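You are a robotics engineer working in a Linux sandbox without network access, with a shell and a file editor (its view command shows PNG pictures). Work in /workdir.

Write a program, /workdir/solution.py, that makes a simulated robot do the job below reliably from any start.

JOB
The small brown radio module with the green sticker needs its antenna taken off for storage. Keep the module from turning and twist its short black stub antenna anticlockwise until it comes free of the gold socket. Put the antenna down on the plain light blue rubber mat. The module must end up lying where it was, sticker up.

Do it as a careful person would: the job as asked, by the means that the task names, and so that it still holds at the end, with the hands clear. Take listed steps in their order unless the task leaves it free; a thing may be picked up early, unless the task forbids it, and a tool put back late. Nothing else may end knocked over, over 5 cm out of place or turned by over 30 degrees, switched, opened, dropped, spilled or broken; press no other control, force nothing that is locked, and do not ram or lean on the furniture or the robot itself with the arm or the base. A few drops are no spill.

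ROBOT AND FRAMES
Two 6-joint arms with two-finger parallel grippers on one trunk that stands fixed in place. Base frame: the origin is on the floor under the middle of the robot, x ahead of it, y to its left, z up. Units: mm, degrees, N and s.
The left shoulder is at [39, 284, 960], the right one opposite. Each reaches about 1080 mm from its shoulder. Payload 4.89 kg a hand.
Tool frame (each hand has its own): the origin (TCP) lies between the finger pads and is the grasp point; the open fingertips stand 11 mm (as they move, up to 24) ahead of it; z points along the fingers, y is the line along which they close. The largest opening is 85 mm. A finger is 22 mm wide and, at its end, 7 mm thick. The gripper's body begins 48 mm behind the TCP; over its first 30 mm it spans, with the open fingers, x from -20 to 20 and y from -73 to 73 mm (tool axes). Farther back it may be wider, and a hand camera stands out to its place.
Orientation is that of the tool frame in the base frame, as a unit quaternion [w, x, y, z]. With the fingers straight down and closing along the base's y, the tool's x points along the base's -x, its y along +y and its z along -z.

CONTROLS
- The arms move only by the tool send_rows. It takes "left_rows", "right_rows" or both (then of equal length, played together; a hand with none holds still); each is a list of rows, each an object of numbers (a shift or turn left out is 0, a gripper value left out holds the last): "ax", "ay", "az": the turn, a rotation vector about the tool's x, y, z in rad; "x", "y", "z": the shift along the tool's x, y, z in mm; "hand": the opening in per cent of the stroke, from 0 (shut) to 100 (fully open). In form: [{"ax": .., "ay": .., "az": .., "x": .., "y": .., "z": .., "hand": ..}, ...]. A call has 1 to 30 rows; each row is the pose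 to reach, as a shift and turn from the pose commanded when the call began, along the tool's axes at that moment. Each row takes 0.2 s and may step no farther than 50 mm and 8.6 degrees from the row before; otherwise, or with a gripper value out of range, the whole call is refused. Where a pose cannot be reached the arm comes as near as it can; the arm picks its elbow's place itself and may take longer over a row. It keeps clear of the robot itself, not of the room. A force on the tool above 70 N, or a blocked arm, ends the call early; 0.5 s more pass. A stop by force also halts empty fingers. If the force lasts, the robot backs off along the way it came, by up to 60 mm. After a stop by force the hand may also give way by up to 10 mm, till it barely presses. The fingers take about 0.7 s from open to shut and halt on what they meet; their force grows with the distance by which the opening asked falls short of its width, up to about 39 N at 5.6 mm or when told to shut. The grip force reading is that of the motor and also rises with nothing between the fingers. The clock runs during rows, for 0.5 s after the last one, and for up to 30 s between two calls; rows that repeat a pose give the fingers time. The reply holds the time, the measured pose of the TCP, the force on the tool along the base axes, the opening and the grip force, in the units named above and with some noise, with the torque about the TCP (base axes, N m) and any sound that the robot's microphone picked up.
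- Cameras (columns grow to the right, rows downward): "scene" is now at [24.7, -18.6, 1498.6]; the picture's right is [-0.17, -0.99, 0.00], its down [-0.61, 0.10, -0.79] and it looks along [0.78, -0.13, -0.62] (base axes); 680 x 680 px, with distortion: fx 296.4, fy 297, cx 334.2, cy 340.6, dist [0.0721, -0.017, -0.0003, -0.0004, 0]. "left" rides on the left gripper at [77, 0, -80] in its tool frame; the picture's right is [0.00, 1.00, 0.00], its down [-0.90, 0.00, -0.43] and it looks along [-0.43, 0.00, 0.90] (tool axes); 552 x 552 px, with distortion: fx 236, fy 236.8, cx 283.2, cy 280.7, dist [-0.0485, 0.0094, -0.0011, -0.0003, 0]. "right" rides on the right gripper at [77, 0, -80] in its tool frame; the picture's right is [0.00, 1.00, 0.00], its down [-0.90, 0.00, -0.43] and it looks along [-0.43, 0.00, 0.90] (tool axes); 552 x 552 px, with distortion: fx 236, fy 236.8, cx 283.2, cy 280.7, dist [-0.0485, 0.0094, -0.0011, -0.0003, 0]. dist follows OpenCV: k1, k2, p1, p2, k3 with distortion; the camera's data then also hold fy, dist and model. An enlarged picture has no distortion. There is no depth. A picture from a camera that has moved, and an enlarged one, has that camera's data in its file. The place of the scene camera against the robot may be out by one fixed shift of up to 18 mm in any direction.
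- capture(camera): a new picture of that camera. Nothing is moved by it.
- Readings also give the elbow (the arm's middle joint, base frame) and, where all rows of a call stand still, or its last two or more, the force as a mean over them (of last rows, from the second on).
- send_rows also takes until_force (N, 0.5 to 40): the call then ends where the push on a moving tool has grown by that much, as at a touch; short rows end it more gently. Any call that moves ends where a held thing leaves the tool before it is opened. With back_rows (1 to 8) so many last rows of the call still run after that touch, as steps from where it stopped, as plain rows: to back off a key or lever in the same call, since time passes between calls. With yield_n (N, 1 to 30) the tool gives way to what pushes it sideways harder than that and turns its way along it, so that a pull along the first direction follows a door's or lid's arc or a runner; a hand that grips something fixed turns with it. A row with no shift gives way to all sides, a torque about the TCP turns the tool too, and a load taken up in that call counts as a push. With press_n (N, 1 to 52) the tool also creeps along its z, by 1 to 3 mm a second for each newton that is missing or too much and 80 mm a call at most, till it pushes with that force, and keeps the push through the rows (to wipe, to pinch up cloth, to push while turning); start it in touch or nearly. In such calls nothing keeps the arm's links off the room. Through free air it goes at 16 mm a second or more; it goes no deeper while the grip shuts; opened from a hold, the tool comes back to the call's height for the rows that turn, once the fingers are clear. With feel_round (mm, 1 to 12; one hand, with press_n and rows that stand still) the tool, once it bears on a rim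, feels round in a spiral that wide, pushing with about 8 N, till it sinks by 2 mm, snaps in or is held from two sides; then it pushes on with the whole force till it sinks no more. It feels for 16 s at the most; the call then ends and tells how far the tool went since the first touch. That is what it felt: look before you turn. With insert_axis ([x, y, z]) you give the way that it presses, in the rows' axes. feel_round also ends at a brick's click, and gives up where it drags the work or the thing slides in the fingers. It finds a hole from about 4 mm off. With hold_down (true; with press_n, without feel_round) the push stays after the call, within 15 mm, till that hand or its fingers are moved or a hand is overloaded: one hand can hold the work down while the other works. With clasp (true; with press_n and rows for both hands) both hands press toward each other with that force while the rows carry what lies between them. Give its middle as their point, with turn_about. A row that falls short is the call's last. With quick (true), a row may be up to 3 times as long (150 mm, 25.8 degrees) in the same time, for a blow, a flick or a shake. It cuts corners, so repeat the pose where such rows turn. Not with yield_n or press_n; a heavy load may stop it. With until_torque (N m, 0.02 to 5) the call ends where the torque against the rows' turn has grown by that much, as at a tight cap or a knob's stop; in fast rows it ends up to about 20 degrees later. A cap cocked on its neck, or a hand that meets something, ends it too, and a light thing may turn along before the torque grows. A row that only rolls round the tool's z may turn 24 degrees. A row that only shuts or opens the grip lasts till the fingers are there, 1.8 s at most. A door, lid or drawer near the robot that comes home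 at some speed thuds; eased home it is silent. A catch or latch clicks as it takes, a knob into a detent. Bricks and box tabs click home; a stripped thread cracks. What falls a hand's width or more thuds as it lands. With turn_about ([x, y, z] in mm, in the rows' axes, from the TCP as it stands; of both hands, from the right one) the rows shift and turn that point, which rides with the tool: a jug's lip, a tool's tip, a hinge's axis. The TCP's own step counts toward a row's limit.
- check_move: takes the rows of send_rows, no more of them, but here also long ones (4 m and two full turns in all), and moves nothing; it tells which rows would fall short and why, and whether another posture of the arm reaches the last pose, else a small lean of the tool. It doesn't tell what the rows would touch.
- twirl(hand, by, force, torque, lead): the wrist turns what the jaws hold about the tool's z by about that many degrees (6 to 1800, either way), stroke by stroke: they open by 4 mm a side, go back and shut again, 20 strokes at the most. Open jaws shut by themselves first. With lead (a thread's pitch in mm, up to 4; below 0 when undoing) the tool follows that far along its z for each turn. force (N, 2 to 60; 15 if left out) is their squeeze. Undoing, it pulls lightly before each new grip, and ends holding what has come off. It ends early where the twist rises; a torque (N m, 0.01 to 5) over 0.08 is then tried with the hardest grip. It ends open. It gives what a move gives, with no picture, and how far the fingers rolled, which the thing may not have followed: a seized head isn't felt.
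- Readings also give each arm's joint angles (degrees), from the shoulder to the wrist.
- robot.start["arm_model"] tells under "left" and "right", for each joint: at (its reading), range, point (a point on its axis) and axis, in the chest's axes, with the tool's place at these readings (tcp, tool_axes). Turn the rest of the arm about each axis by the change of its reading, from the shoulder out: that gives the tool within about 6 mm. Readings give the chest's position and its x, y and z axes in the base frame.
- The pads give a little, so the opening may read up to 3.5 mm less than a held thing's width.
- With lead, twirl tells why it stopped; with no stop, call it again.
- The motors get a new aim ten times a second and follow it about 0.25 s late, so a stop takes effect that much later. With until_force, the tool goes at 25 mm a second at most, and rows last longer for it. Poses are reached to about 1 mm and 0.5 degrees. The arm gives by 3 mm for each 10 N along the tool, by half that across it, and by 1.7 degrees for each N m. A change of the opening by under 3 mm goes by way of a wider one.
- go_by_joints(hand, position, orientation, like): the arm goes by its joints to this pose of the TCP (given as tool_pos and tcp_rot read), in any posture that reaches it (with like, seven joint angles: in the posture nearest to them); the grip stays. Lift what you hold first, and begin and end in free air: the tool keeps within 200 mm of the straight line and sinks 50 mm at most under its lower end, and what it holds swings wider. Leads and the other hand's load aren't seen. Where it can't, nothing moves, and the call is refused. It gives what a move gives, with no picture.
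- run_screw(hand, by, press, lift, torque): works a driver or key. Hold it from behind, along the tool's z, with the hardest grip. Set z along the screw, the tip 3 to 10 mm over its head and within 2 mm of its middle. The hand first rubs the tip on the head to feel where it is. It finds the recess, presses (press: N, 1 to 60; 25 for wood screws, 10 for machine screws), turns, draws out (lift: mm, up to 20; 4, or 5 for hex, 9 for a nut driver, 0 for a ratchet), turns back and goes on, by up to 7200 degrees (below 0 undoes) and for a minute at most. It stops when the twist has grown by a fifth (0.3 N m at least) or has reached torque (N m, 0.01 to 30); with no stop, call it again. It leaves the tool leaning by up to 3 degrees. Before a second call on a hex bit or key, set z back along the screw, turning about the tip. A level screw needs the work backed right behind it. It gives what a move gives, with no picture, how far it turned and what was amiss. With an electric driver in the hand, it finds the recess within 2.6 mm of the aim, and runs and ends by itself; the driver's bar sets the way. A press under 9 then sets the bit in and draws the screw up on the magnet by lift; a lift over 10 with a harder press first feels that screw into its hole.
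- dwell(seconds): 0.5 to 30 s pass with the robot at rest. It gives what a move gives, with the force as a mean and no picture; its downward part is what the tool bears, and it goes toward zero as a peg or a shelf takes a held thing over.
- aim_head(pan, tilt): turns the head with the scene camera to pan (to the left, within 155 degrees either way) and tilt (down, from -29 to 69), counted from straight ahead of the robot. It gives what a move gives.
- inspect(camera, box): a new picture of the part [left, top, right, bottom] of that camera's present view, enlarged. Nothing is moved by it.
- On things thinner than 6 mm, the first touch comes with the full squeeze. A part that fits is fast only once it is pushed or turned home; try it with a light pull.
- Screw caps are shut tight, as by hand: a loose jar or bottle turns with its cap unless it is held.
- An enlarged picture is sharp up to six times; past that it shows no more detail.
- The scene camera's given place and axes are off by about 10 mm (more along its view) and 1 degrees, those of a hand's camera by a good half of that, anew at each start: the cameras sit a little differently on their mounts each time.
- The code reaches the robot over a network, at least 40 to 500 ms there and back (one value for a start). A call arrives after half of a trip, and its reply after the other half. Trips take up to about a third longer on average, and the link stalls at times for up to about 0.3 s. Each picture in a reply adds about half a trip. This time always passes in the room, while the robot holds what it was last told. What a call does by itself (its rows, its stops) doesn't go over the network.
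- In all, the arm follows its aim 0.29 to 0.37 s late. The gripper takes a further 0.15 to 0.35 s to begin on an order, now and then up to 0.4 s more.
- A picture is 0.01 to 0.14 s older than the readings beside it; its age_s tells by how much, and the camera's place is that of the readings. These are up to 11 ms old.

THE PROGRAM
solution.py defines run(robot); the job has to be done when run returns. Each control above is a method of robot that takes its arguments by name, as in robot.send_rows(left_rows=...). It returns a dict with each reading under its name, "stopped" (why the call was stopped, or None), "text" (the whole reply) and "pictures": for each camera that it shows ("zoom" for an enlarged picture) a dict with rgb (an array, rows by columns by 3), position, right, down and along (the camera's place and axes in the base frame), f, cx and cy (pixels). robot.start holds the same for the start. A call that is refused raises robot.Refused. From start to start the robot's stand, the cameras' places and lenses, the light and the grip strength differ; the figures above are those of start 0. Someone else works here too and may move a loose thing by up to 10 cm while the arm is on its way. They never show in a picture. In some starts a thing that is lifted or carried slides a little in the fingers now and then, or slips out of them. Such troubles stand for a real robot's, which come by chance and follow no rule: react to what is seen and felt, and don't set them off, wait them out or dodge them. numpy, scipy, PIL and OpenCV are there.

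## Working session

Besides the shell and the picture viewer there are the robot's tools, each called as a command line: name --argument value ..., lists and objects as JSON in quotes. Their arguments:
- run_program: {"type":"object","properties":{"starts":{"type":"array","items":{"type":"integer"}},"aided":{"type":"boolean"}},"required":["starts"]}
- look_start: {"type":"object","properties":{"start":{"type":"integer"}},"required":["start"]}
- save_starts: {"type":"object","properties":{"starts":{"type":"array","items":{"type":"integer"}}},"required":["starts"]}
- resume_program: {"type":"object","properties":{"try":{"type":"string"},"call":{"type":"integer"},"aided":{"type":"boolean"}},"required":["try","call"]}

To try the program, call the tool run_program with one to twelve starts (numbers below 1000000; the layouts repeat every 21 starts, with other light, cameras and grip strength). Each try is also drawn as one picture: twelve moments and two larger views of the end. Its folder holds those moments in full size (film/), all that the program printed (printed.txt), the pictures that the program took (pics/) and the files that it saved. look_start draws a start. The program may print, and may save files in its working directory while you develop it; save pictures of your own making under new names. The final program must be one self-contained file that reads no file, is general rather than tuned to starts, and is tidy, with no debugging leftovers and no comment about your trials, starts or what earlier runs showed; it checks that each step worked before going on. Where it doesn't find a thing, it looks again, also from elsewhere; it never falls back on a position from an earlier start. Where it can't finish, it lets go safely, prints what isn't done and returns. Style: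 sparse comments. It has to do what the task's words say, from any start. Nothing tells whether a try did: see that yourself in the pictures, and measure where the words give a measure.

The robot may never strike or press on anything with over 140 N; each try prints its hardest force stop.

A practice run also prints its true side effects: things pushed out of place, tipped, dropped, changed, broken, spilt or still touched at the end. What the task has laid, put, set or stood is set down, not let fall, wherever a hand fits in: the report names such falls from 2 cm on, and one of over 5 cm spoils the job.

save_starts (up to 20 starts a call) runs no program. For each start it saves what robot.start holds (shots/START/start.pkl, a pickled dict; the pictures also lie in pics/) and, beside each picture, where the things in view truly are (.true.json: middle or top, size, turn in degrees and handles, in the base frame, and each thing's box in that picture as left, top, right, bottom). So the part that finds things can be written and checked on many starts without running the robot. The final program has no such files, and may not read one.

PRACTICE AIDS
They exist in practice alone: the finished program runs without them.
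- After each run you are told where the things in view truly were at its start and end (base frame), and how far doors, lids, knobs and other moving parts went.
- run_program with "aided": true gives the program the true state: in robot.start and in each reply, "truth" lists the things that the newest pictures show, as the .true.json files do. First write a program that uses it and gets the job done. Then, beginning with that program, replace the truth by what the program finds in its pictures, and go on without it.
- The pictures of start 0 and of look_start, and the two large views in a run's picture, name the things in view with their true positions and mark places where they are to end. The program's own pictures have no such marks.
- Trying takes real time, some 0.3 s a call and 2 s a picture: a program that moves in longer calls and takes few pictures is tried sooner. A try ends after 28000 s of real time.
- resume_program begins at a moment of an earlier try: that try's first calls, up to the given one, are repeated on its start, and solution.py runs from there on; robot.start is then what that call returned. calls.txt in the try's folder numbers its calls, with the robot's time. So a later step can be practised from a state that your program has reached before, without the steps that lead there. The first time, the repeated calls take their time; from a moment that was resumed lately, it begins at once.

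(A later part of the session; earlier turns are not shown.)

```bash
cd /workdir; ls; ls dev; wc -l dev/p*.py; cat dev/build.sh; cat dev/p1_geom.py dev/p2_vision.py
```

```text
dev
pics
runs
shots
solution.py
start0
all.pkl
ant_test.py
base.py
build.sh
debug_tail.py
ends.py
grid.py
ik.py
lay.py
mont.py
p1_geom.py
p2_vision.py
p2b_vision.py
p3_rig.py
p4_job.py
rect.py
refine.py
sol_v1_debug.py
sol_v2_debug.py
test_fit.py
   92 dev/p1_geom.py
  155 dev/p2_vision.py
   52 dev/p2b_vision.py
  121 dev/p3_rig.py
  368 dev/p4_job.py
  788 total
#!/bin/sh
cd /workdir
cat dev/p1_geom.py dev/p2_vision.py dev/p2b_vision.py dev/p3_rig.py dev/p4_job.py "$@" > solution.py
python3 -m pyflakes solution.py 2>/dev/null; python3 -c "import ast;ast.parse(open('solution.py').read())"
"""Unscrew the stub antenna from the radio module and lay it on the light blue mat.

The right hand pinches the module while the left hand turns the antenna off stroke by stroke.
Poses are pairs of a position and a matrix of axes, in the base frame.
"""
import math

import cv2
import numpy as np
from scipy import ndimage
from scipy.optimize import least_squares
from scipy.spatial.transform import Rotation

UP = np.array([0.0, 0.0, 1.0])
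AXES = ("right", "down", "along")
SIDE = {"left": 1, "right": -1}
BENCH_GUESS = 800.0  # aims the first looks; the height is then measured

# The module in its own frame: origin mid top face, x toward the sticker, z along the antenna.
RIM = np.array([[-32.35, -15.2], [32.35, -15.2], [32.35, 15.2], [-32.35, 15.2]])
STICKER = np.array([[18.95, -7.85], [32.4, -7.3], [31.85, 14.8], [18.3, 14.25]])
SOCKET = np.array([12.65, -8.55, 0.0])
BOARD_WIDTH = 31.0
BOARD_HEIGHT = 5.6  # of the origin over the bench
PITCH = 7.0  # pin headers prop up the end away from the sticker
ANTENNA_TOP, ANTENNA_LENGTH, ANTENNA_RADIUS = 52.5, 49.0, 3.6
MAT_SIZE = np.array([110.0, 150.0])
FINGER_CORNER = np.array([11.0, 0.0, 22.5])
CARRY_HEIGHT = 30.0


class Trouble(Exception):
    pass


def unit(v):
    return np.asarray(v, float) / np.linalg.norm(v)


def distance(a, b):
    return float(np.linalg.norm(a - b))


def heading(degrees):
    return np.array([math.cos(math.radians(degrees)), math.sin(math.radians(degrees)), 0.0])


def bearing(v):
    return math.degrees(math.atan2(v[1], v[0]))


def turn(vector):
    return Rotation.from_rotvec(vector).as_matrix()


def turn_between(a, b):
    return Rotation.from_matrix(a.T @ b).as_rotvec()


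def degrees_between(a, b):
    return math.degrees(np.linalg.norm(turn_between(a, b)))


def tilt_to(z):
    """The least turn that takes straight down to z."""
    cross = np.cross(-UP, z)
    return cross / max(np.linalg.norm(cross), 1e-9) * math.acos(np.clip(-z[2], -1, 1))


def tool_axes(tilt, roll):
    """A tool that points down with its camera toward the bearing roll, and is then tilted."""
    return turn(tilt) @ np.column_stack([heading(roll), heading(roll - 90), -UP])


def tilt_and_roll(axes):
    tilt = tilt_to(axes[:, 2])
    return tilt, bearing(turn(tilt).T @ axes[:, 0])


def leaning(azimuth, slope, camera_up):
    """A tool that points toward the azimuth, so many degrees below level."""
    return tool_axes(heading(azimuth - 90) * math.radians(90 - slope), azimuth + (0 if camera_up else 180))


def raised(pose, height):
    return pose[0] + height * UP, pose[1]


def drawn_back(pose, length):
    return pose[0] - length * pose[1][:, 2], pose[1]


def project(view, points):
    d = np.asarray(points, float) - view["position"]
    depth = np.maximum(d @ view["along"], 1.0)
    x, y = d @ view["right"] / depth, d @ view["down"] / depth
    if view.get("dist") is not None:
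        k1, k2, p1, p2, k3 = view["dist"]
        r2 = np.minimum(x * x + y * y, 3.0)
        k = 1 + r2 * (k1 + r2 * (k2 + r2 * k3))
        x, y = (x * k + 2 * p1 * x * y + p2 * (r2 + 2 * x * x),
                y * k + p1 * (r2 + 2 * y * y) + 2 * p2 * x * y)
    return np.stack([view["cx"] + view["f"] * x, view["cy"] + view.get("fy", view["f"]) * y], -1)


def sample(image, pixels):
    return ndimage.map_coordinates(image, [pixels[..., 1], pixels[..., 0]], order=1)


def carried(view, shift, axes):
    return dict(view, position=axes @ view["position"] + shift, **{k: axes @ view[k] for k in AXES})


def remounted(view, error):
    """The view with the camera's mounting error (shift, turn; its own axes) taken out."""
    axes = np.column_stack([view[k] for k in AXES])
    return dict(view, position=view["position"] + axes @ error[:3],
                **dict(zip(AXES, (axes @ turn(error[3:])).T)))


def top_view(view, centre, half, step):
    """The picture laid onto the level plane through centre, and the point of each cell."""
    ticks = np.arange(-half, half + step / 2, step)
    points = np.stack(np.meshgrid(ticks, ticks, [0.0], indexing="ij"), -1)[:, :, 0] + centre
    maps = project(view, points).astype(np.float32)
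    return cv2.remap(view["rgb"], maps[..., 0], maps[..., 1], cv2.INTER_LINEAR), points


def blobs(mask):
    labels, count = ndimage.label(mask)
    return [labels == i for i in 1 + np.argsort(-np.bincount(labels.ravel(), minlength=count + 1)[1:])[:12]]


def greenness(rgb):
    r, g, b = np.moveaxis(rgb.astype(np.float32), -1, 0)
    return (g - np.maximum(r, b)) / (g + 25)


def find_stickers(view, centre, half, step):
    """Middles of the bright green patches of the sticker's size, likeliest first."""
    rgb, points = top_view(view, centre, half, step)
    green = greenness(rgb)
    mask = (green > 0.16) & (rgb[..., 1] > 70) & (rgb[..., 0] > rgb[..., 2])
    mask = ndimage.binary_fill_holes(ndimage.binary_closing(mask))
    found = [(np.mean(green[b] * rgb[..., 1][b]) * min(b.sum() * step ** 2, 200), points[b].mean(0))
             for b in blobs(mask) if 50 < b.sum() * step ** 2 < 600]
    return [point for _, point in sorted(found, key=lambda f: -f[0])]


def outline(corners, margin, spacing=1.5):
    """Points along a polygon on the board, and their outward normals."""
    points, normals = [], []
    for a, b in zip(corners, np.roll(corners, -1, 0)):
        length, along = np.linalg.norm(b - a), unit(b - a)
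        for s in np.linspace(margin, length - margin, int(length / spacing)):
            points.append([*(a + s * along), 0.0])
            normals.append([along[1], -along[0], 0.0])
    return np.array(points), np.array(normals)


def antenna_outline(view, pose):
    heights = np.arange(24.0, ANTENNA_TOP - 5, 1.5)[:, None] * UP + SOCKET
    side = unit(np.cross(UP, pose[1].T @ (view["position"] - pose[0]) - SOCKET))
    normals = np.repeat([side, -side], len(heights), 0)
    return np.tile(heights, (2, 1)) + ANTENNA_RADIUS * normals, normals


def edges(view, pose, reach, antenna):
    """Edges seen near those of the model: model points, pixels, normals (mm per pixel)."""
    grey = np.log(view["rgb"].mean(2) + 8.0)
    pale = np.log(view["rgb"].min(2) + 20.0)
    parts = [(pale, *outline(RIM, 2.0)), (-2 * greenness(view["rgb"]), *outline(STICKER, 1.5))]
    if antenna:
        parts.append((grey, *antenna_outline(view, pose)))
    offsets = np.arange(-reach - 0.3, reach + 0.31, 0.05)
    found = []
    for image, points, normals in parts:
        def seen(p):
            return project(view, p @ pose[1].T + pose[0])
        tangent = seen(points + np.cross(UP, normals) if image is not grey else points + UP) - seen(points)
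        tangent /= np.linalg.norm(tangent, axis=1, keepdims=True)
        pixels = seen(points[:, None] + offsets[:, None] * normals[:, None])
        profile = sum(sample(image, pixels + k * tangent[:, None]) for k in (-1.5, 0, 1.5)) / 3
        rise = ndimage.gaussian_filter1d(profile, 2.5, axis=1, order=1, mode="nearest") / 0.05
        best = np.argmax(rise * (1 - 0.5 * (offsets / offsets[-1]) ** 2), 1)
        rows = np.arange(len(points))
        good = (rise[rows, best] > 0.25) & (np.abs(offsets[best]) < reach)
        scale = np.linalg.norm(pose[0] - view["position"]) / view["f"]
        found.append((points[good], pixels[rows, best][good], scale * tangent[good][:, ::-1] * [1, -1]))
    return [np.concatenate(f) for f in zip(*found)]


def misfit(view, pose, found):
    points, pixels, normals = found
    return np.sum((project(view, points @ pose[1].T + pose[0]) - pixels) * normals, 1)


def fit(views, found, pose, error, calibrate=False, sure=(30.0, 8.0)):
    """The module's pose, and if asked the camera's mounting error, that best explain the edges."""
    def state(x):
        return (pose[0] + x[:3], pose[1] @ turn(np.radians(x[3:6]))), \
            error + np.r_[x[6:9], np.radians(x[9:])] if calibrate else error

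    def residuals(x):
        now, mount = state(x)
        spread = np.repeat([*sure, 8.0, 1.0], 3)[:len(x)]
        return np.concatenate([misfit(remounted(v, mount), now, f) for v, f in zip(views, found)] + [0.1 * x / spread])

    x = np.zeros(12 if calibrate else 6)
    for tolerance in (1.0, 0.15):
        x = least_squares(residuals, x, loss="cauchy", f_scale=tolerance, max_nfev=25).x
    return state(x)


def follow(view, pose, error, antenna, sure=(30.0, 8.0)):
    """Refine a near pose in one view; also gives the edges and the share of the outline that agrees."""
    true_view = remounted(view, error)
    for reach in (2.5, 1.5, 0.8, 0.5):
        found = edges(true_view, pose, reach, antenna and reach < 2)
        if len(found[0]) < 30:
            return pose, found, 0.0
        pose, _ = fit([view], [found], pose, error, sure=sure)
    agree = (np.abs(misfit(true_view, pose, found)) < 0.15) & (found[0][:, 2] == 0)
    return pose, found, agree.sum() / (len(outline(RIM, 2.0)[0]) + len(outline(STICKER, 1.5)[0]))


def find_module(view, centre, error, antenna=True):
    """The module's pose in a close view and the edges that show it, or None."""
    true_view = remounted(view, error)
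    pale = np.log(view["rgb"].min(2) + 20.0)
    blur = 0.6 * view["f"] / np.linalg.norm(centre - view["position"])
    ridges = np.clip(cv2.GaussianBlur(pale, (0, 0), blur) - cv2.GaussianBlur(pale, (0, 0), 3 * blur), -0.05, 0.1)
    rim, middle = outline(RIM * 1.015, 2.0, 3.0)[0], np.r_[STICKER.mean(0), 0.0]
    shifts = np.array([[x, y, z] for x in range(-2, 3) for y in range(-2, 3) for z in (-3, 0, 3)], float)
    for sticker in find_stickers(true_view, centre, 160, 0.7)[:2]:
        ray = (sticker - true_view["position"]) / (sticker - true_view["position"])[2]
        origins = sticker + shifts * [1, 1, 0] + 3 * shifts[:, 2:] * ray
        guesses = []
        for yaw in range(0, 360, 2):
            axes = turn(math.radians(yaw) * UP) @ turn([0, math.radians(PITCH), 0])
            scores = sample(ridges, project(true_view, origins[:, None] + (rim - middle) @ axes.T)).mean(1)
            guesses.append((scores.max(), origins[scores.argmax()] - axes @ middle, axes))
        for _, *guess in sorted(guesses, key=lambda g: -g[0])[:3]:
            pose, found, share = follow(view, guess, error, antenna)
            if share > 0.55:
                return pose, found
    return None
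```

```bash
cd /workdir; cat dev/p2b_vision.py dev/p3_rig.py
```

```text
def find_mat(view, centre, half, least_fill):
    """The pose of the light blue rectangle of the mat's size (x along its short side), or None."""
    step = half / 150
    rgb, points = top_view(view, centre, half, step)
    r, g, b = np.moveaxis(cv2.GaussianBlur(rgb, (0, 0), 1.0).astype(np.float32), -1, 0)
    blue = (b - r > 0.22 * (b + 25)) & (g > r + 8) & (b > 60)
    for blob in blobs(ndimage.binary_opening(blue, iterations=2)):
        spots = points[blob][:, :2].astype(np.float32)
        middle, size, angle = cv2.minAreaRect(spots)
        fill = cv2.contourArea(cv2.convexHull(spots)) / max(size[0] * size[1], 1)
        if np.all(np.abs(np.sort(size) / MAT_SIZE - 1) < 0.15) and fill > least_fill:
            return np.array([*middle, centre[2]]), turn(math.radians(angle + 90 * (size[0] > size[1])) * UP)
    return None


def find_antenna(view, centre, half):
    """Middle and direction of the antenna lying flat, a black bar that ends in a gold nut, or None."""
    rgb, points = top_view(view, centre, half, 1.0)
    r, g, b = np.moveaxis(rgb.astype(np.float32), -1, 0)
    layers = np.dstack([np.log(np.maximum(np.maximum(r, g), b) + 12), (np.minimum(r, 1.3 * g) - b) / (r + 40), r + g + b > 0])
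    size = int(1.42 * len(r))
    best = (0.9, None)
    for angle in range(0, 360, 4):
        warp = cv2.getRotationMatrix2D(((len(r) - 1) / 2,) * 2, angle, 1.0)
        warp[:, 2] += (size - len(r)) / 2
        grey, gold, seen = np.moveaxis(cv2.warpAffine(layers.astype(np.float32), warp, (size, size)), -1, 0)

        def at(image, along, across=0):
            return np.roll(image, (-across, -along), (0, 1))

        strip, patch, gold = cv2.blur(grey, (11, 3)), cv2.blur(grey, (3, 3)), cv2.blur(gold, (5, 5))
        body = cv2.blur(grey, (11, 5))
        trough = np.minimum(at(strip, 0, -7), at(strip, 0, 7)) - body
        bar = np.minimum.reduce([at(trough, -18), at(trough, -6), at(trough, 6)])
        tip = at(patch, -30) - at(body, -18)
        nut = np.minimum(at(gold, 20), at(gold, 20) - at(gold, 10))
        score = (bar + 0.3 * tip + nut) * ((bar > 0.25) & (tip > 0.2) & (nut > 0.14) & (cv2.blur(seen, (61, 17)) > 0.99))
        row, column = np.unravel_index(score.argmax(), score.shape)
        if score[row, column] > best[0]:
            ends = (cv2.invertAffineTransform(warp) @ [[column, column + 1], [row, row], [1, 1]])[::-1].T
            best = score[row, column], (points[0, 0] + [*ends[0], 0], np.r_[ends[1] - ends[0], 0])
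    return best[1]


def room_on(mat, middle, direction):
    """How far inside the mat's edges an antenna lies."""
    extent = np.abs((middle - mat[0]) @ mat[1]) + np.abs(direction @ mat[1]) * ANTENNA_LENGTH / 2
    return float(np.min(MAT_SIZE / 2 - extent[:2]))


class Rig:
    """The robot, the poses last asked of its hands, and their cameras."""

    def __init__(self, robot):
        self.robot, self.now = robot, robot.start
        self.model = robot.start["arm_model"]
        self.aim = {hand: self.pose(hand) for hand in SIDE}
        self.error = {camera: np.zeros(6) for camera in (*SIDE, "scene")}
        self.lens = {}
        for hand, (position, axes) in self.aim.items():
            self.lens[hand] = carried(robot.start["pictures"][hand], -axes.T @ position, axes.T)

    def pose(self, hand):
        w, x, y, z = self.now[hand + "_tcp_rot"]
        return np.array(self.now[hand + "_tool_pos"], float), Rotation.from_quat([x, y, z, w]).as_matrix()

    def width(self, hand):
        return self.now[hand + "_width"]

    def outward(self, hand, point):
        return bearing(point - self.model[hand]["point"][0])

    def route(self, hand, poses, step, sweep):
        """Poses on the way through the given ones; the wrist rolls the way that keeps it off its stops."""
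        sense = -np.dot(self.model[hand]["axis"][-1], self.model[hand]["tool_axes"][2])
        wrist = sense * self.now[hand + "_joint angles"][-1]
        way = [self.aim[hand]]
        for goal, axes in poses:
            position, (tilt, roll), (end_tilt, end_roll) = way[-1][0], tilt_and_roll(way[-1][1]), tilt_and_roll(axes)
            rolled = (end_roll - roll + 180) % 360 - 180
            if abs(wrist + rolled) > 190:
                rolled -= math.copysign(360, wrist + rolled)
            wrist += rolled
            angle = math.hypot(rolled, 1.3 * math.degrees(distance(tilt, end_tilt)))
            count = math.ceil(max(distance(position, goal) / step, angle / sweep, 1))
            for t in np.arange(1, count + 1) / count:
                way.append((position + t * (goal - position), tool_axes(tilt + t * (end_tilt - tilt), roll + t * rolled)))
        return way[1:]

    def rows(self, hand, way):
        position, axes = self.aim[hand]
        return [dict(zip(("x", "y", "z", "ax", "ay", "az"),
                         map(float, np.r_[(p - position) @ axes, turn_between(axes, a)]))) for p, a in way]

    def reaches(self, hand, *poses):
        way = self.route(hand, poses, 400, 60)
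        try:
            return "every row is in reach" in self.robot.check_move(**{hand + "_rows": self.rows(hand, way)})["text"]
        except self.robot.Refused:
            return False

    def move(self, hand, *poses, step=35, sweep=7, rest=1, **options):
        """Go through the poses; tells whether the hand got there without being stopped."""
        far = distance(self.aim[hand][0], poses[-1][0]) > 100
        way = self.route(hand, poses, step, sweep)
        for first in range(0, len(way), 22):
            part = way[first:first + 22] + way[-1:] * (rest if first + 22 >= len(way) else 0)
            self.now = self.robot.send_rows(**{hand + "_rows": self.rows(hand, part)}, **options)
            self.aim[hand] = part[-1]
            position, axes = self.pose(hand)
            if self.now["stopped"] or distance(position, part[-1][0]) > 35 or degrees_between(axes, part[-1][1]) > 5:
                self.aim[hand] = position, axes
                return False
        if far and distance(position, poses[-1][0]) > 1.3:  # rows are relative, so long ways drift
            self.aim[hand] = position, axes
            return self.move(hand, poses[-1], rest=rest)
        return True

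    def go(self, hand, *poses, **options):
        if not self.move(hand, *poses, **options):
            raise Trouble(f"the {hand} hand didn't get where it was sent ({self.now['stopped'] or 'out of reach'})")

    def grip(self, hand, opening):
        """Set the fingers, in per cent of their stroke, and give the width that they come to."""
        self.now = self.robot.send_rows(**{hand + "_rows": [{"hand": opening}] * 3})
        return self.width(hand)

    def force(self, hand):
        return np.array(self.now[hand + "_mean force"], float)

    def true_picture(self, camera):
        return remounted(self.robot.capture(camera=camera)["pictures"][camera], self.error[camera])

    def zoom(self, camera, target, half):
        """An enlarged picture that spans so many mm to each side of the target."""
        if camera in SIDE:
            lens = remounted(carried(self.lens[camera], *self.pose(camera)), self.error[camera])
        else:
            lens = self.true_picture(camera)
        size = min(lens["rgb"].shape[:2]) - 1
        span = int(np.clip(2 * half * lens["f"] / max((target - lens["position"]) @ lens["along"], 1), size / 6, size))
        left, top = (int(np.clip(c - span / 2, 0, size - span)) for c in project(lens, target))
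        return self.robot.inspect(camera=camera, box=[left, top, left + span, top + span])["pictures"]["zoom"]

    def true_zoom(self, camera, target, half):
        return remounted(self.zoom(camera, target, half), self.error[camera])

    def face(self, hand, target, axes, length):
        """Point the hand's camera at the target from that far off, leaning outward if need be."""
        lens = self.lens[hand]
        for lean in (0, 10, 20, 30):
            leant = turn(heading(self.outward(hand, target) - 90) * math.radians(lean)) @ axes
            pose = target - leant @ (lens["position"] + length * lens["along"]), leant
            way = [pose]
            position, now = self.aim[hand]
            if position[2] < pose[0][2] and distance(position[:2], pose[0][:2]) > 80:
                way.insert(0, (np.r_[position[:2], pose[0][2]], now))
            if self.reaches(hand, *way):
                self.go(hand, *way, rest=2)
                return True
        return False

    def stand_aside(self, hand):
        position, axes = self.aim[hand]
        aside = np.array([450, 520 * SIDE[hand], BENCH_GUESS + 300])
        if distance(position, aside) > 20:
            back = position - 40 * heading(self.outward(hand, position))
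            self.go(hand, raised((back, axes), np.clip(BENCH_GUESS + 130 - back[2], 0, 100)),
                    (aside, tool_axes(0 * UP, 180)), step=45)
```

```bash
cd /workdir; cat dev/p4_job.py; cat dev/debug_tail.py; cat dev/ant_test.py; cat dev/ends.py
```

```text
class Job:
    def __init__(self, robot):
        self.rig = Rig(robot)
        self.bench = BENCH_GUESS
        self.module = self.home = self.mat = None
        self.held = None  # the hand with the loose antenna, and the antenna's middle and axis in its frame
        self.undone = {"off": "the antenna isn't off the module", "laid": "the antenna isn't laid on the mat",
                       "home": "the module wasn't seen lying in its place"}

    def on_bench(self, point, height=0.0):
        return np.array([point[0], point[1], self.bench + height])

    def bench_views(self, hand):
        """Wide views of the bench with their middles: from the head, then from the hand if one is free."""
        rig = self.rig
        for y in (0, -250, 250, -500, 500):
            centre = self.on_bench([860, y], 3)
            rig.robot.aim_head(pan=bearing(centre), tilt=38)
            yield rig.zoom("scene", centre, 300), centre
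        for y in (300, 100, -100) if hand else ():
            centre = self.on_bench([800, y * SIDE[hand]], 3)
            if rig.face(hand, centre, leaning(rig.outward(hand, centre), 75, False), 430):
                yield rig.true_picture(hand), centre

    def search_mat(self, hand):
        for view, centre in self.bench_views(hand):
            mat = find_mat(view, centre, 300, 0.86)
            if mat:
                self.mat = mat
                return
        raise Trouble("the light blue mat wasn't found")

    def search_module(self):
        for view, centre in self.bench_views("left"):
            for sticker in find_stickers(view, centre, 300, 1.2)[:2]:
                if self.survey(sticker) or self.survey_anew(sticker):
                    return
        raise Trouble("the module wasn't found")

    def survey(self, target):
        """Measure the module from several sides, which also shows how the left camera is mounted."""
        rig, views, found, pose = self.rig, [], [], None
        for roll, length in ((180, 270), (100, 210), (20, 200), (None, 250)):
            axes = tool_axes(0 * UP, roll) if roll else self.watching(pose)
            if not rig.face("left", target + 10 * UP, axes, length):
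                continue
            view = rig.zoom("left", target + 10 * UP, 60 if pose else 90)
            seen = find_module(view, target, rig.error["left"])
            if not seen:
                return False
            pose, target = seen[0], seen[0][0]
            views.append(view)
            found.append(seen[1])
        if len(views) < 3:
            return False
        pose, error = fit(views, found, pose, rig.error["left"], calibrate=True)
        worst = max(np.median(np.abs(misfit(remounted(v, error), pose, f))) for v, f in zip(views, found))
        if worst > 0.25:
            return False
        self.module, rig.error["left"], self.bench = pose, error, pose[0][2] - BOARD_HEIGHT
        return True

    def survey_anew(self, near):
        """Look round with the left camera for a module that isn't where it was, and measure it there."""
        rig = self.rig
        for _ in range(2):
            near = self.on_bench(near, 3)
            if not rig.face("left", near, tool_axes(0 * UP, 130), 280):
                return False
            stickers = find_stickers(rig.true_zoom("left", near, 200), near, 200, 0.8)
            if not stickers:
                return False
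            near = stickers[0]
            if self.survey(near):
                return True
        return False

    @staticmethod
    def watching(module):
        """Axes of the left hand that show the module from the side and leave room for the right hand."""
        return leaning((bearing(module[1][:, 0]) if module else 0) - 90, 66, False)

    def sight_module(self, antenna=True):
        """The module's pose as the left camera shows it now, if it is near where it was."""
        view = self.rig.zoom("left", self.module[0] + 12 * UP, 58)
        error = self.rig.error["left"]
        pose, _, share = follow(view, self.module, error, antenna)
        if share > 0.5:
            return pose
        seen = find_module(view, self.module[0], error, antenna)
        return seen[0] if seen else None

    def module_stays(self, shift, angle, antenna=True):
        pose = self.sight_module(antenna)
        if pose and distance(pose[0], self.module[0]) < shift and degrees_between(pose[1], self.module[1]) < angle:
            self.module = pose
            return True
        return False

    def pinch(self):
        """Hold the module by its long edges, at the raised end, with the right hand."""
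        rig, (origin, board) = self.rig, self.module
        axes = leaning(bearing(board[:, 0]), 45, False)
        touch = self.on_bench(origin - 24 * board[:, 0]) - axes @ FINGER_CORNER, axes
        hover = raised(drawn_back(touch, 30), 50)
        if not rig.reaches("right", hover, touch):
            raise Trouble("the module is out of the right hand's reach")
        rig.grip("right", 55)
        rig.go("right", hover)
        if not self.module_stays(3, 4):
            return False
        self.home = self.module
        if rig.move("right", raised(touch, 12), step=5, until_force=5):
            rig.move("right", raised(touch, -5), step=2, until_force=3)
            if rig.now["stopped"] and abs(rig.aim["right"][0][2] - touch[0][2]) < 4:
                rig.go("right", raised(rig.aim["right"], 2))
                if self.module_stays(3, 4) and abs(rig.grip("right", 0) - BOARD_WIDTH) < 3.5 and self.module_stays(6, 8):
                    return True
        self.release_module()
        return False

    def release_module(self):
        self.rig.grip("right", 55)
        self.rig.go("right", raised(drawn_back(self.rig.aim["right"], 40), 10), step=10)

    def hold_module(self):
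        for _ in range(4):
            if self.pinch():
                return
            self.rig.stand_aside("right")
            if not self.survey_anew(self.module[0]):
                self.rig.stand_aside("left")
                self.search_module()
        raise Trouble("the module couldn't be held")

    def around_antenna(self, roll):
        origin, board = self.module
        return origin + board @ (SOCKET + (ANTENNA_TOP + 2) * UP), tool_axes(tilt_to(-board[:, 2]), roll)

    def straddle_antenna(self):
        """Set the open left fingers round the antenna's tip; gives the rolls between which they can turn."""
        rig, ahead = self.rig, bearing(self.module[1][:, 0])
        last = ahead + 110
        for first in ahead + np.array([5, 20, 35, 50]):
            grasp = self.around_antenna(first)
            if rig.reaches("left", drawn_back(grasp, 40), grasp, self.around_antenna(first - 4), self.around_antenna(last)):
                break
        else:
            raise Trouble("the antenna is out of the left hand's reach")
        rig.grip("left", 25)
        for _ in range(3):
            rig.go("left", drawn_back(self.around_antenna(first), 40), rest=2)
            if self.module_stays(6, 8) and rig.move("left", self.around_antenna(first), step=5, until_force=4):
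                return first, last
        raise Trouble("the fingers couldn't be set round the antenna")

    def comes_away(self, pose, rest):
        """Pull gently along the antenna: one that still sits on its thread pulls back."""
        rig = self.rig
        for length in (4, 9):
            if not rig.move("left", drawn_back(pose, length), step=2.5, rest=4):
                return rig.width("left") < 4
            if (rig.force("left") - rest) @ pose[1][:, 2] > 1.2:
                return False
        return True

    def unscrew(self):
        rig = self.rig
        first, last = self.straddle_antenna()
        (position, begin), (_, end) = self.around_antenna(first), self.around_antenna(last)
        for _ in range(30):
            rig.go("left", (position, begin), sweep=22, rest=4)
            rest = rig.force("left")
            if not 4 < rig.grip("left", 0) < 11:
                raise Trouble("the antenna isn't between the fingers")
            rig.go("left", (position, end), sweep=14, rest=4)
            side_load = end[:, :2] @ ((rig.force("left") - rest) @ end[:, :2])
            if self.comes_away((position, end), rest):
                self.held = "left", (2 + ANTENNA_LENGTH / 2) * UP, UP
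                del self.undone["off"]
                rig.move("left", drawn_back((position, end), 20), step=5)
                return
            rig.go("left", (position, end), step=2.5)
            rig.grip("left", 19)
            if abs(rig.width("right") - BOARD_WIDTH) > 3.5:
                raise Trouble("the module slipped from the right hand")
            position = position + np.clip(0.12 * side_load, -0.6, 0.6)  # toward the true axis
        raise Trouble("the antenna doesn't come free")

    def holding(self):
        return bool(self.held) and self.rig.width(self.held[0]) > 4

    def laying_pose(self, hold, spot, azimuth):
        """Where the hand is when the antenna, held like that, just meets the surface at the spot."""
        axes = leaning(azimuth, 40, True)
        _, middle, axis = hold
        height = abs((axes @ axis)[2]) * ANTENNA_LENGTH / 2 + ANTENNA_RADIUS
        return spot + height * UP - axes @ middle, axes

    def plan_laying(self, hold, *before):
        """The spot nearest the mat's middle at which the hand can lay the antenna, and its azimuth there."""
        rig, hand, (centre, sides) = self.rig, hold[0], self.mat
        outward = rig.outward(hand, centre)
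        for share in (0.0, 0.3, 0.6, 1.0):
            for azimuth in (outward + 20 * SIDE[hand], outward - 20 * SIDE[hand]):
                slack = MAT_SIZE / 2 - 12 - np.abs(heading(azimuth) @ sides[:, :2]) * ANTENNA_LENGTH / 2
                spot = self.on_bench(centre - share * sides[:, :2] @ (slack * np.sign(heading(outward) @ sides[:, :2])), 2)
                pose = self.laying_pose(hold, spot, azimuth)
                beyond = pose[0] + 8 * heading(outward), pose[1]
                if rig.reaches(hand, *before, raised(pose, CARRY_HEIGHT), beyond):
                    return spot, azimuth
        return None

    def set_down(self, pose):
        """Lower the antenna till it touches, let go and draw back; tells whether it was held till then."""
        rig, hand = self.rig, self.held[0]
        if rig.move(hand, raised(pose, 12), step=5, until_force=3):
            rig.move(hand, raised(pose, -18), step=1.5, until_force=1.5)
        kept = self.holding()
        rig.grip(hand, 22)
        self.held = None
        rig.go(hand, raised(drawn_back(rig.aim[hand], 30), 20), step=10)
        return kept

    def carry(self, spot, azimuth):
        """Bring the antenna over the spot, low above the bench; tells whether it is still held."""
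        arrived = self.rig.move(self.held[0], raised(self.laying_pose(self.held, spot, azimuth), CARRY_HEIGHT), step=20, sweep=5)
        if self.holding() and not arrived:
            raise Trouble("the hand was stopped on its way with the antenna")
        return self.holding()

    def approach_mat(self):
        """Carry the antenna to where the hand's camera shows the mat as it lies now."""
        rig, hand = self.rig, self.held[0]
        for _ in range(2):
            centre = self.on_bench(self.mat[0], 2)
            _, azimuth = self.plan_laying(self.held) or (None, rig.outward(hand, centre) + 20 * SIDE[hand])
            for short in (90, 140, 190):
                spot = centre - short * heading(azimuth)
                if rig.reaches(hand, raised(self.laying_pose(self.held, spot, azimuth), CARRY_HEIGHT)):
                    if not self.carry(spot, azimuth):
                        return False
                    mat = find_mat(rig.true_picture(hand), centre, 230, 0.75)
                    if mat:
                        self.mat = mat
                        return True
            self.search_mat(None)
        raise Trouble("the mat isn't to be seen from the hand")

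    def lay_on_mat(self):
        """Tells whether the antenna was set down, rather than lost on the way."""
        if not self.approach_mat():
            return False
        plan = self.plan_laying(self.held)
        if not plan:
            raise Trouble("the mat is out of reach")
        return self.carry(*plan) and self.set_down(self.laying_pose(self.held, *plan))

    def search_antenna(self, near):
        """The antenna's middle and direction where it lies, and the mat as the same look shows it."""
        rig = self.rig
        rig.grip("left", 100)
        places = [near, self.mat[0], (self.mat[0] + self.home[0]) / 2, self.home[0]]
        places += [near + 150 * heading(a) for a in (180, 90, -90)]
        for swing in (22, 60):
            for place in places:
                place = self.on_bench(place, 5)
                if rig.face("left", place, leaning(rig.outward("left", place) + swing, 50, True), 240):
                    view = rig.true_zoom("left", place, 150)
                    lying = find_antenna(view, place, 160)
                    if lying:
                        self.mat = find_mat(view, self.on_bench(place, 2), 200, 0.8) or self.mat
                        return lying
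        raise Trouble("the antenna was lost from sight")

    def pick_up(self, middle, direction):
        """Take the lying antenna with a hand that can also bring it to the mat."""
        rig = self.rig
        options = []
        for hand in SIDE:
            azimuth = bearing(direction * np.sign(direction @ heading(rig.outward(hand, middle))))
            for skew in (0, 12, -12):
                axes = leaning(azimuth + skew, 55, True)
                grasp = self.on_bench(middle, 1.5) - axes @ (FINGER_CORNER * [-1, 1, 1]), axes
                hold = hand, (self.on_bench(middle, ANTENNA_RADIUS) - grasp[0]) @ axes, heading(azimuth + skew) @ axes
                if rig.reaches(hand, raised(grasp, 70), grasp):
                    options.append((not self.plan_laying(hold, raised(grasp, 70)), hold, grasp))
                    break
        if not options:
            raise Trouble("the antenna lies out of reach")
        _, hold, grasp = min(options, key=lambda option: option[0])
        hand = hold[0]
        if hand == "right":
            rig.stand_aside("left")
        rig.grip(hand, 28)
        rig.go(hand, raised(grasp, 70))
        if rig.move(hand, raised(grasp, 10), step=5, until_force=4):
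            rig.move(hand, raised(grasp, -5), step=1.5, until_force=2)
        rig.go(hand, raised(rig.aim[hand], 1.5))
        if rig.aim[hand][0][2] < grasp[0][2] + 6 and 4 < rig.grip(hand, 0) < 11:
            self.held = hold
        else:
            rig.grip(hand, 28)
        rig.move(hand, raised(rig.aim[hand], 35), step=10)
        return hand

    def bring_antenna(self):
        rig, hand = self.rig, "left"
        for _ in range(7):
            laid = self.holding() and self.lay_on_mat()
            self.held = None
            near = rig.aim[hand][0] + 30 * rig.aim[hand][1][:, 2]
            if hand == "right":
                rig.stand_aside("right")
            lying = self.search_antenna(near)
            if laid and room_on(self.mat, *lying) > 2:
                del self.undone["laid"]
                return
            hand = self.pick_up(*lying)
        raise Trouble("the antenna didn't stay on the mat")

    def check_module(self):
        self.module = self.home
        for axes in (self.watching(self.home), tool_axes(0 * UP, 170)):
            if self.rig.face("left", self.home[0], axes, 230) and self.module_stays(20, 15, antenna=False):
                del self.undone["home"]
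                return
        raise Trouble("the module isn't to be seen as it lay")

    def work(self):
        for hand in SIDE:
            self.rig.stand_aside(hand)
        self.search_mat("right")
        self.rig.stand_aside("right")
        self.search_module()
        self.hold_module()
        self.unscrew()
        self.release_module()
        self.rig.stand_aside("right")
        self.bring_antenna()
        self.check_module()
        self.rig.stand_aside("left")

    def let_go(self):
        """Free the module, set down the antenna if it is held, and take the hands away."""
        rig = self.rig
        for hand in ("right", "left"):
            try:
                if self.holding() and self.held[0] == hand:
                    spot = self.on_bench(self.home[0] - 70 * self.home[1][:, 1])
                    azimuth = rig.outward(hand, spot) + 30 * SIDE[hand]
                    if self.carry(spot, azimuth):
                        self.set_down(self.laying_pose(self.held, spot, azimuth))
                rig.grip(hand, min(100, rig.width(hand) / 0.85 + 18))
                rig.move(hand, drawn_back(rig.aim[hand], 40), step=10)
                rig.stand_aside(hand)
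            except (Trouble, rig.robot.Refused) as trouble:
                print(f"The {hand} hand isn't clear: {trouble}.")


def run(robot):
    job = Job(robot)
    try:
        job.work()
    except (Trouble, robot.Refused) as trouble:
        print(f"Stopped: {trouble}.")
        job.let_go()
    print("Not done: " + "; ".join(job.undone.values()) + "." if job.undone else "Done.")


_run = run
def run(robot):
    import traceback, time
    np.set_printoptions(precision=1, suppress=True, linewidth=200)
    def wrap(cls, name, show):
        f = getattr(cls, name)
        def g(self, *a, **k):
            r = f(self, *a, **k)
            show(self, name, a, r)
            return r
        setattr(cls, name, g)
    def brief(s, n, a, r):
        print(f"{s.rig.now['time']:.0f}s", n, r if isinstance(r, (bool, str, tuple)) else '', end='; ')
    for n in ('survey', 'survey_anew', 'pinch', 'unscrew', 'approach_mat', 'set_down', 'search_antenna', 'pick_up', 'check_module'):
        wrap(Job, n, brief)
    ca = Job.comes_away
    def ca2(s, pose, rest):
        f0 = s.rig.force('left') - rest; r = ca(s, pose, rest)
        print(round(np.linalg.norm((f0 @ pose[1])[:2])), round((s.rig.force('left') - rest) @ pose[1][:, 2], 1), sep='/', end=' ')
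        return r
    Job.comes_away = ca2
    mv = Rig.move
    def mv2(s, hand, *p, **k):
        r = mv(s, hand, *p, **k)
        if not r and not (hand == 'right' and abs(s.pose(hand)[0][2] - 823) < 1): print('<stop', hand, s.pose(hand)[0], str(s.now['stopped']).split(':')[-1][:60].replace('the force on the tool changed by as much as was asked','F'), 'w', s.width(hand), end='> ')
        return r
    Rig.move = mv2
    sm = Job.sight_module
    def sm2(s, antenna=True):
        r = sm(s, antenna)
        if not r or distance(r[0], s.module[0]) > 2.5: print('(', None if not r else r[0]-s.module[0], end=') ')
        return r
    Job.sight_module = sm2
    _run(robot)
import sys,pickle,json,time,glob,re
src=''.join(open('/workdir/dev/'+f).read() for f in ('p1_geom.py','p2_vision.py','p2b_vision.py'))
src=src.replace("            best = score[row, column],","            global INFO; INFO = np.array([x[row, column] for x in (score, bar, tip, nut, body)])\n            best = score[row, column],")
exec(src)
np.set_printoptions(precision=2,suppress=True)
def load(p):
    v=json.load(open(p[:-4]+'.json')); v={k:(np.array(x) if isinstance(x,list) else x) for k,x in v.items()}; v['rgb']=cv2.imread(p)[...,::-1].copy(); return v
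def centre(v):
    d=v['along']+v['right']*(276-v['cx'])/v['f']+v['down']*(276-v['cy'])/v['f']
    return v['position']+d*(804-v['position'][2])/d[2]
if __name__=='__main__':
  for d in sys.argv[1:]:
    for p in sorted(glob.glob(d+'/pics/*zoom.png')):
        v=load(p)
        if v['rgb'].shape[0]!=552 or v['f']>620: continue
        t=time.time(); INFO=None; r=find_antenna(v,centre(v),160)
        print(p.replace('runs/','').replace('/pics',''),r and (r[0][:2].round(),round(bearing(r[1]))),INFO,round(time.time()-t,1))
import sys,glob,cv2,numpy as np
ims=[]
for d in sys.argv[1:]:
    z=sorted(glob.glob(d+'/pics/*zoom.png'))[-2:]
    im=np.hstack([cv2.resize(cv2.imread(p),(300,300),interpolation=cv2.INTER_AREA) for p in z])
    cv2.putText(im,d.split('/')[-1],(4,14),0,0.5,(0,255,255),1); ims.append(im)
while len(ims)%3: ims.append(ims[0]*0)
cv2.imwrite('/tmp/ends.png',np.vstack([np.hstack(ims[i:i+3]) for i in range(0,len(ims),3)]))
```

```bash
cd /workdir; ls runs/019_start21 runs/019_start21/pics; cat runs/019_start21/calls.txt | tail -60; cat runs/019_start21/printed.txt; ls runs/ | tail -20
```

```text
runs/019_start21:
calls.txt
film
film.png
pics
printed.txt
solution.py

runs/019_start21/pics:
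000_left.json
000_left.png
000_right.json
000_right.png
000_scene.json
000_scene.png
007_scene.json
007_scene.png
008_zoom.json
008_zoom.png
010_scene.json
010_scene.png
011_zoom.json
011_zoom.png
016_zoom.json
016_zoom.png
020_zoom.json
020_zoom.png
023_zoom.json
023_zoom.png
027_zoom.json
027_zoom.png
033_zoom.json
033_zoom.png
038_zoom.json
038_zoom.png
041_zoom.json
041_zoom.png
047_zoom.json
047_zoom.png
118_zoom.json
118_zoom.png
122_zoom.json
122_zoom.png
126_zoom.json
126_zoom.png
130_zoom.json
130_zoom.png
135_zoom.json
135_zoom.png
139_zoom.json
139_zoom.png
144_zoom.json
144_zoom.png
147_zoom.json
147_zoom.png
154_zoom.json
154_zoom.png
158_zoom.json
158_zoom.png
86 160.9 s send_rows
87 161.1 s check_move
88 161.3 s check_move
89 161.5 s check_move
90 161.7 s check_move
91 164.5 s send_rows
92 166.7 s send_rows
93 166.9 s check_move
94 170.7 s send_rows
95 170.9 s inspect
96 171.6 s check_move
97 174.2 s send_rows
98 174.4 s inspect
99 175.1 s check_move
100 177.3 s send_rows
101 178.7 s send_rows
102 178.9 s inspect
103 179.6 s check_move
104 181.9 s send_rows
105 183.3 s send_rows
106 183.5 s inspect
107 184.2 s check_move
108 186.2 s send_rows
109 187.7 s send_rows
110 187.8 s inspect
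111 188.5 s check_move
112 190.9 s send_rows
113 192.4 s send_rows
114 192.6 s inspect
115 193.3 s check_move
116 196.2 s send_rows
117 197.6 s send_rows
118 197.8 s inspect
119 198.5 s check_move
120 201.5 s send_rows
121 201.8 s inspect
122 202.5 s check_move
123 202.8 s check_move
124 203.0 s check_move
125 205.4 s send_rows
126 206.8 s send_rows
127 207.0 s inspect
128 207.8 s check_move
129 210.1 s send_rows
130 211.5 s send_rows
131 211.7 s inspect
132 212.6 s check_move
133 212.8 s check_move
134 213.0 s check_move
135 213.2 s check_move
136 213.4 s check_move
137 213.6 s check_move
138 215.4 s send_rows
139 217.2 s send_rows
140 218.8 s send_rows
141 220.2 s send_rows
142 222.1 s send_rows
143 227.4 s send_rows
144 228.8 s send_rows
145 230.1 s send_rows
30s survey True; 49s pinch True; 4/2.8 2/3.0 4/3.4 1/3.9 2/3.0 0/2.8 0/0.2 152s unscrew ; <stop left [821.8   1.7 876.4]  the held thing left the tool; the commanded pose is now the w 0.2> 164s approach_mat False; 212s search_antenna (array([820.2,  53.4, 804. ]), array([0., 1., 0.])); Stopped: the antenna lies out of reach.
Not done: the antenna isn't laid on the mat; the module wasn't seen lying in its place.
018_start12
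018_start3
018_start4
018_start5
018_start6
018_start7
018_start8
018_start9
019_start13
019_start14
019_start15
019_start16
019_start17
019_start18
019_start19
019_start20
019_start21
019_start22
019_start23
019_start24
```

```bash
cd /workdir; python3 dev/ant_test.py runs/019_start21 runs/019_start24
```

```text
019_start21/118_zoom.png None None 0.5
019_start21/122_zoom.png None None 0.5
019_start21/126_zoom.png None None 0.5
019_start21/130_zoom.png None None 0.5
019_start21/135_zoom.png None None 0.5
019_start21/139_zoom.png None None 0.5
019_start21/144_zoom.png None None 0.5
019_start21/147_zoom.png None None 0.6
019_start21/154_zoom.png None None 0.5
019_start21/158_zoom.png (array([817.,  55.]), 90) [2.23 1.47 1.59 0.29 2.99] 0.7
019_start24/123_zoom.png None None 0.5
019_start24/128_zoom.png None None 0.5
019_start24/133_zoom.png None None 0.6
019_start24/137_zoom.png None None 0.5
019_start24/142_zoom.png None None 0.5
019_start24/146_zoom.png None None 1.2
019_start24/150_zoom.png None None 0.5
019_start24/154_zoom.png (array([856., -84.]), 34) [1.22 0.67 0.89 0.29 3.59] 0.7
019_start24/189_zoom.png (array([ 950., -167.]), -14) [1.6  0.86 1.18 0.39 4.07] 0.7
```

```bash
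cd /workdir; cat dev/mont.py; python3 dev/mont.py /tmp/a.png 4 runs/019_start21/pics/1[1-5]*_zoom.png; python3 dev/mont.py /tmp/b.png 4 runs/019_start24/pics/1[2-8]*_zoom.png
```

```text
import sys
from PIL import Image, ImageDraw
out=sys.argv[1]; cols=int(sys.argv[2]); fs=sys.argv[3:]
ims=[Image.open(f).convert('RGB') for f in fs]
w=max(i.width for i in ims); h=max(i.height for i in ims)
W=Image.new('RGB',(cols*w,((len(ims)+cols-1)//cols)*h))
for k,(i,f) in enumerate(zip(ims,fs)):
    ImageDraw.Draw(i).text((4,4),'/'.join(f.split('/')[-3:]),fill=(255,255,0))
    W.paste(i,((k%cols)*w,(k//cols)*h))
W.save(out)
```

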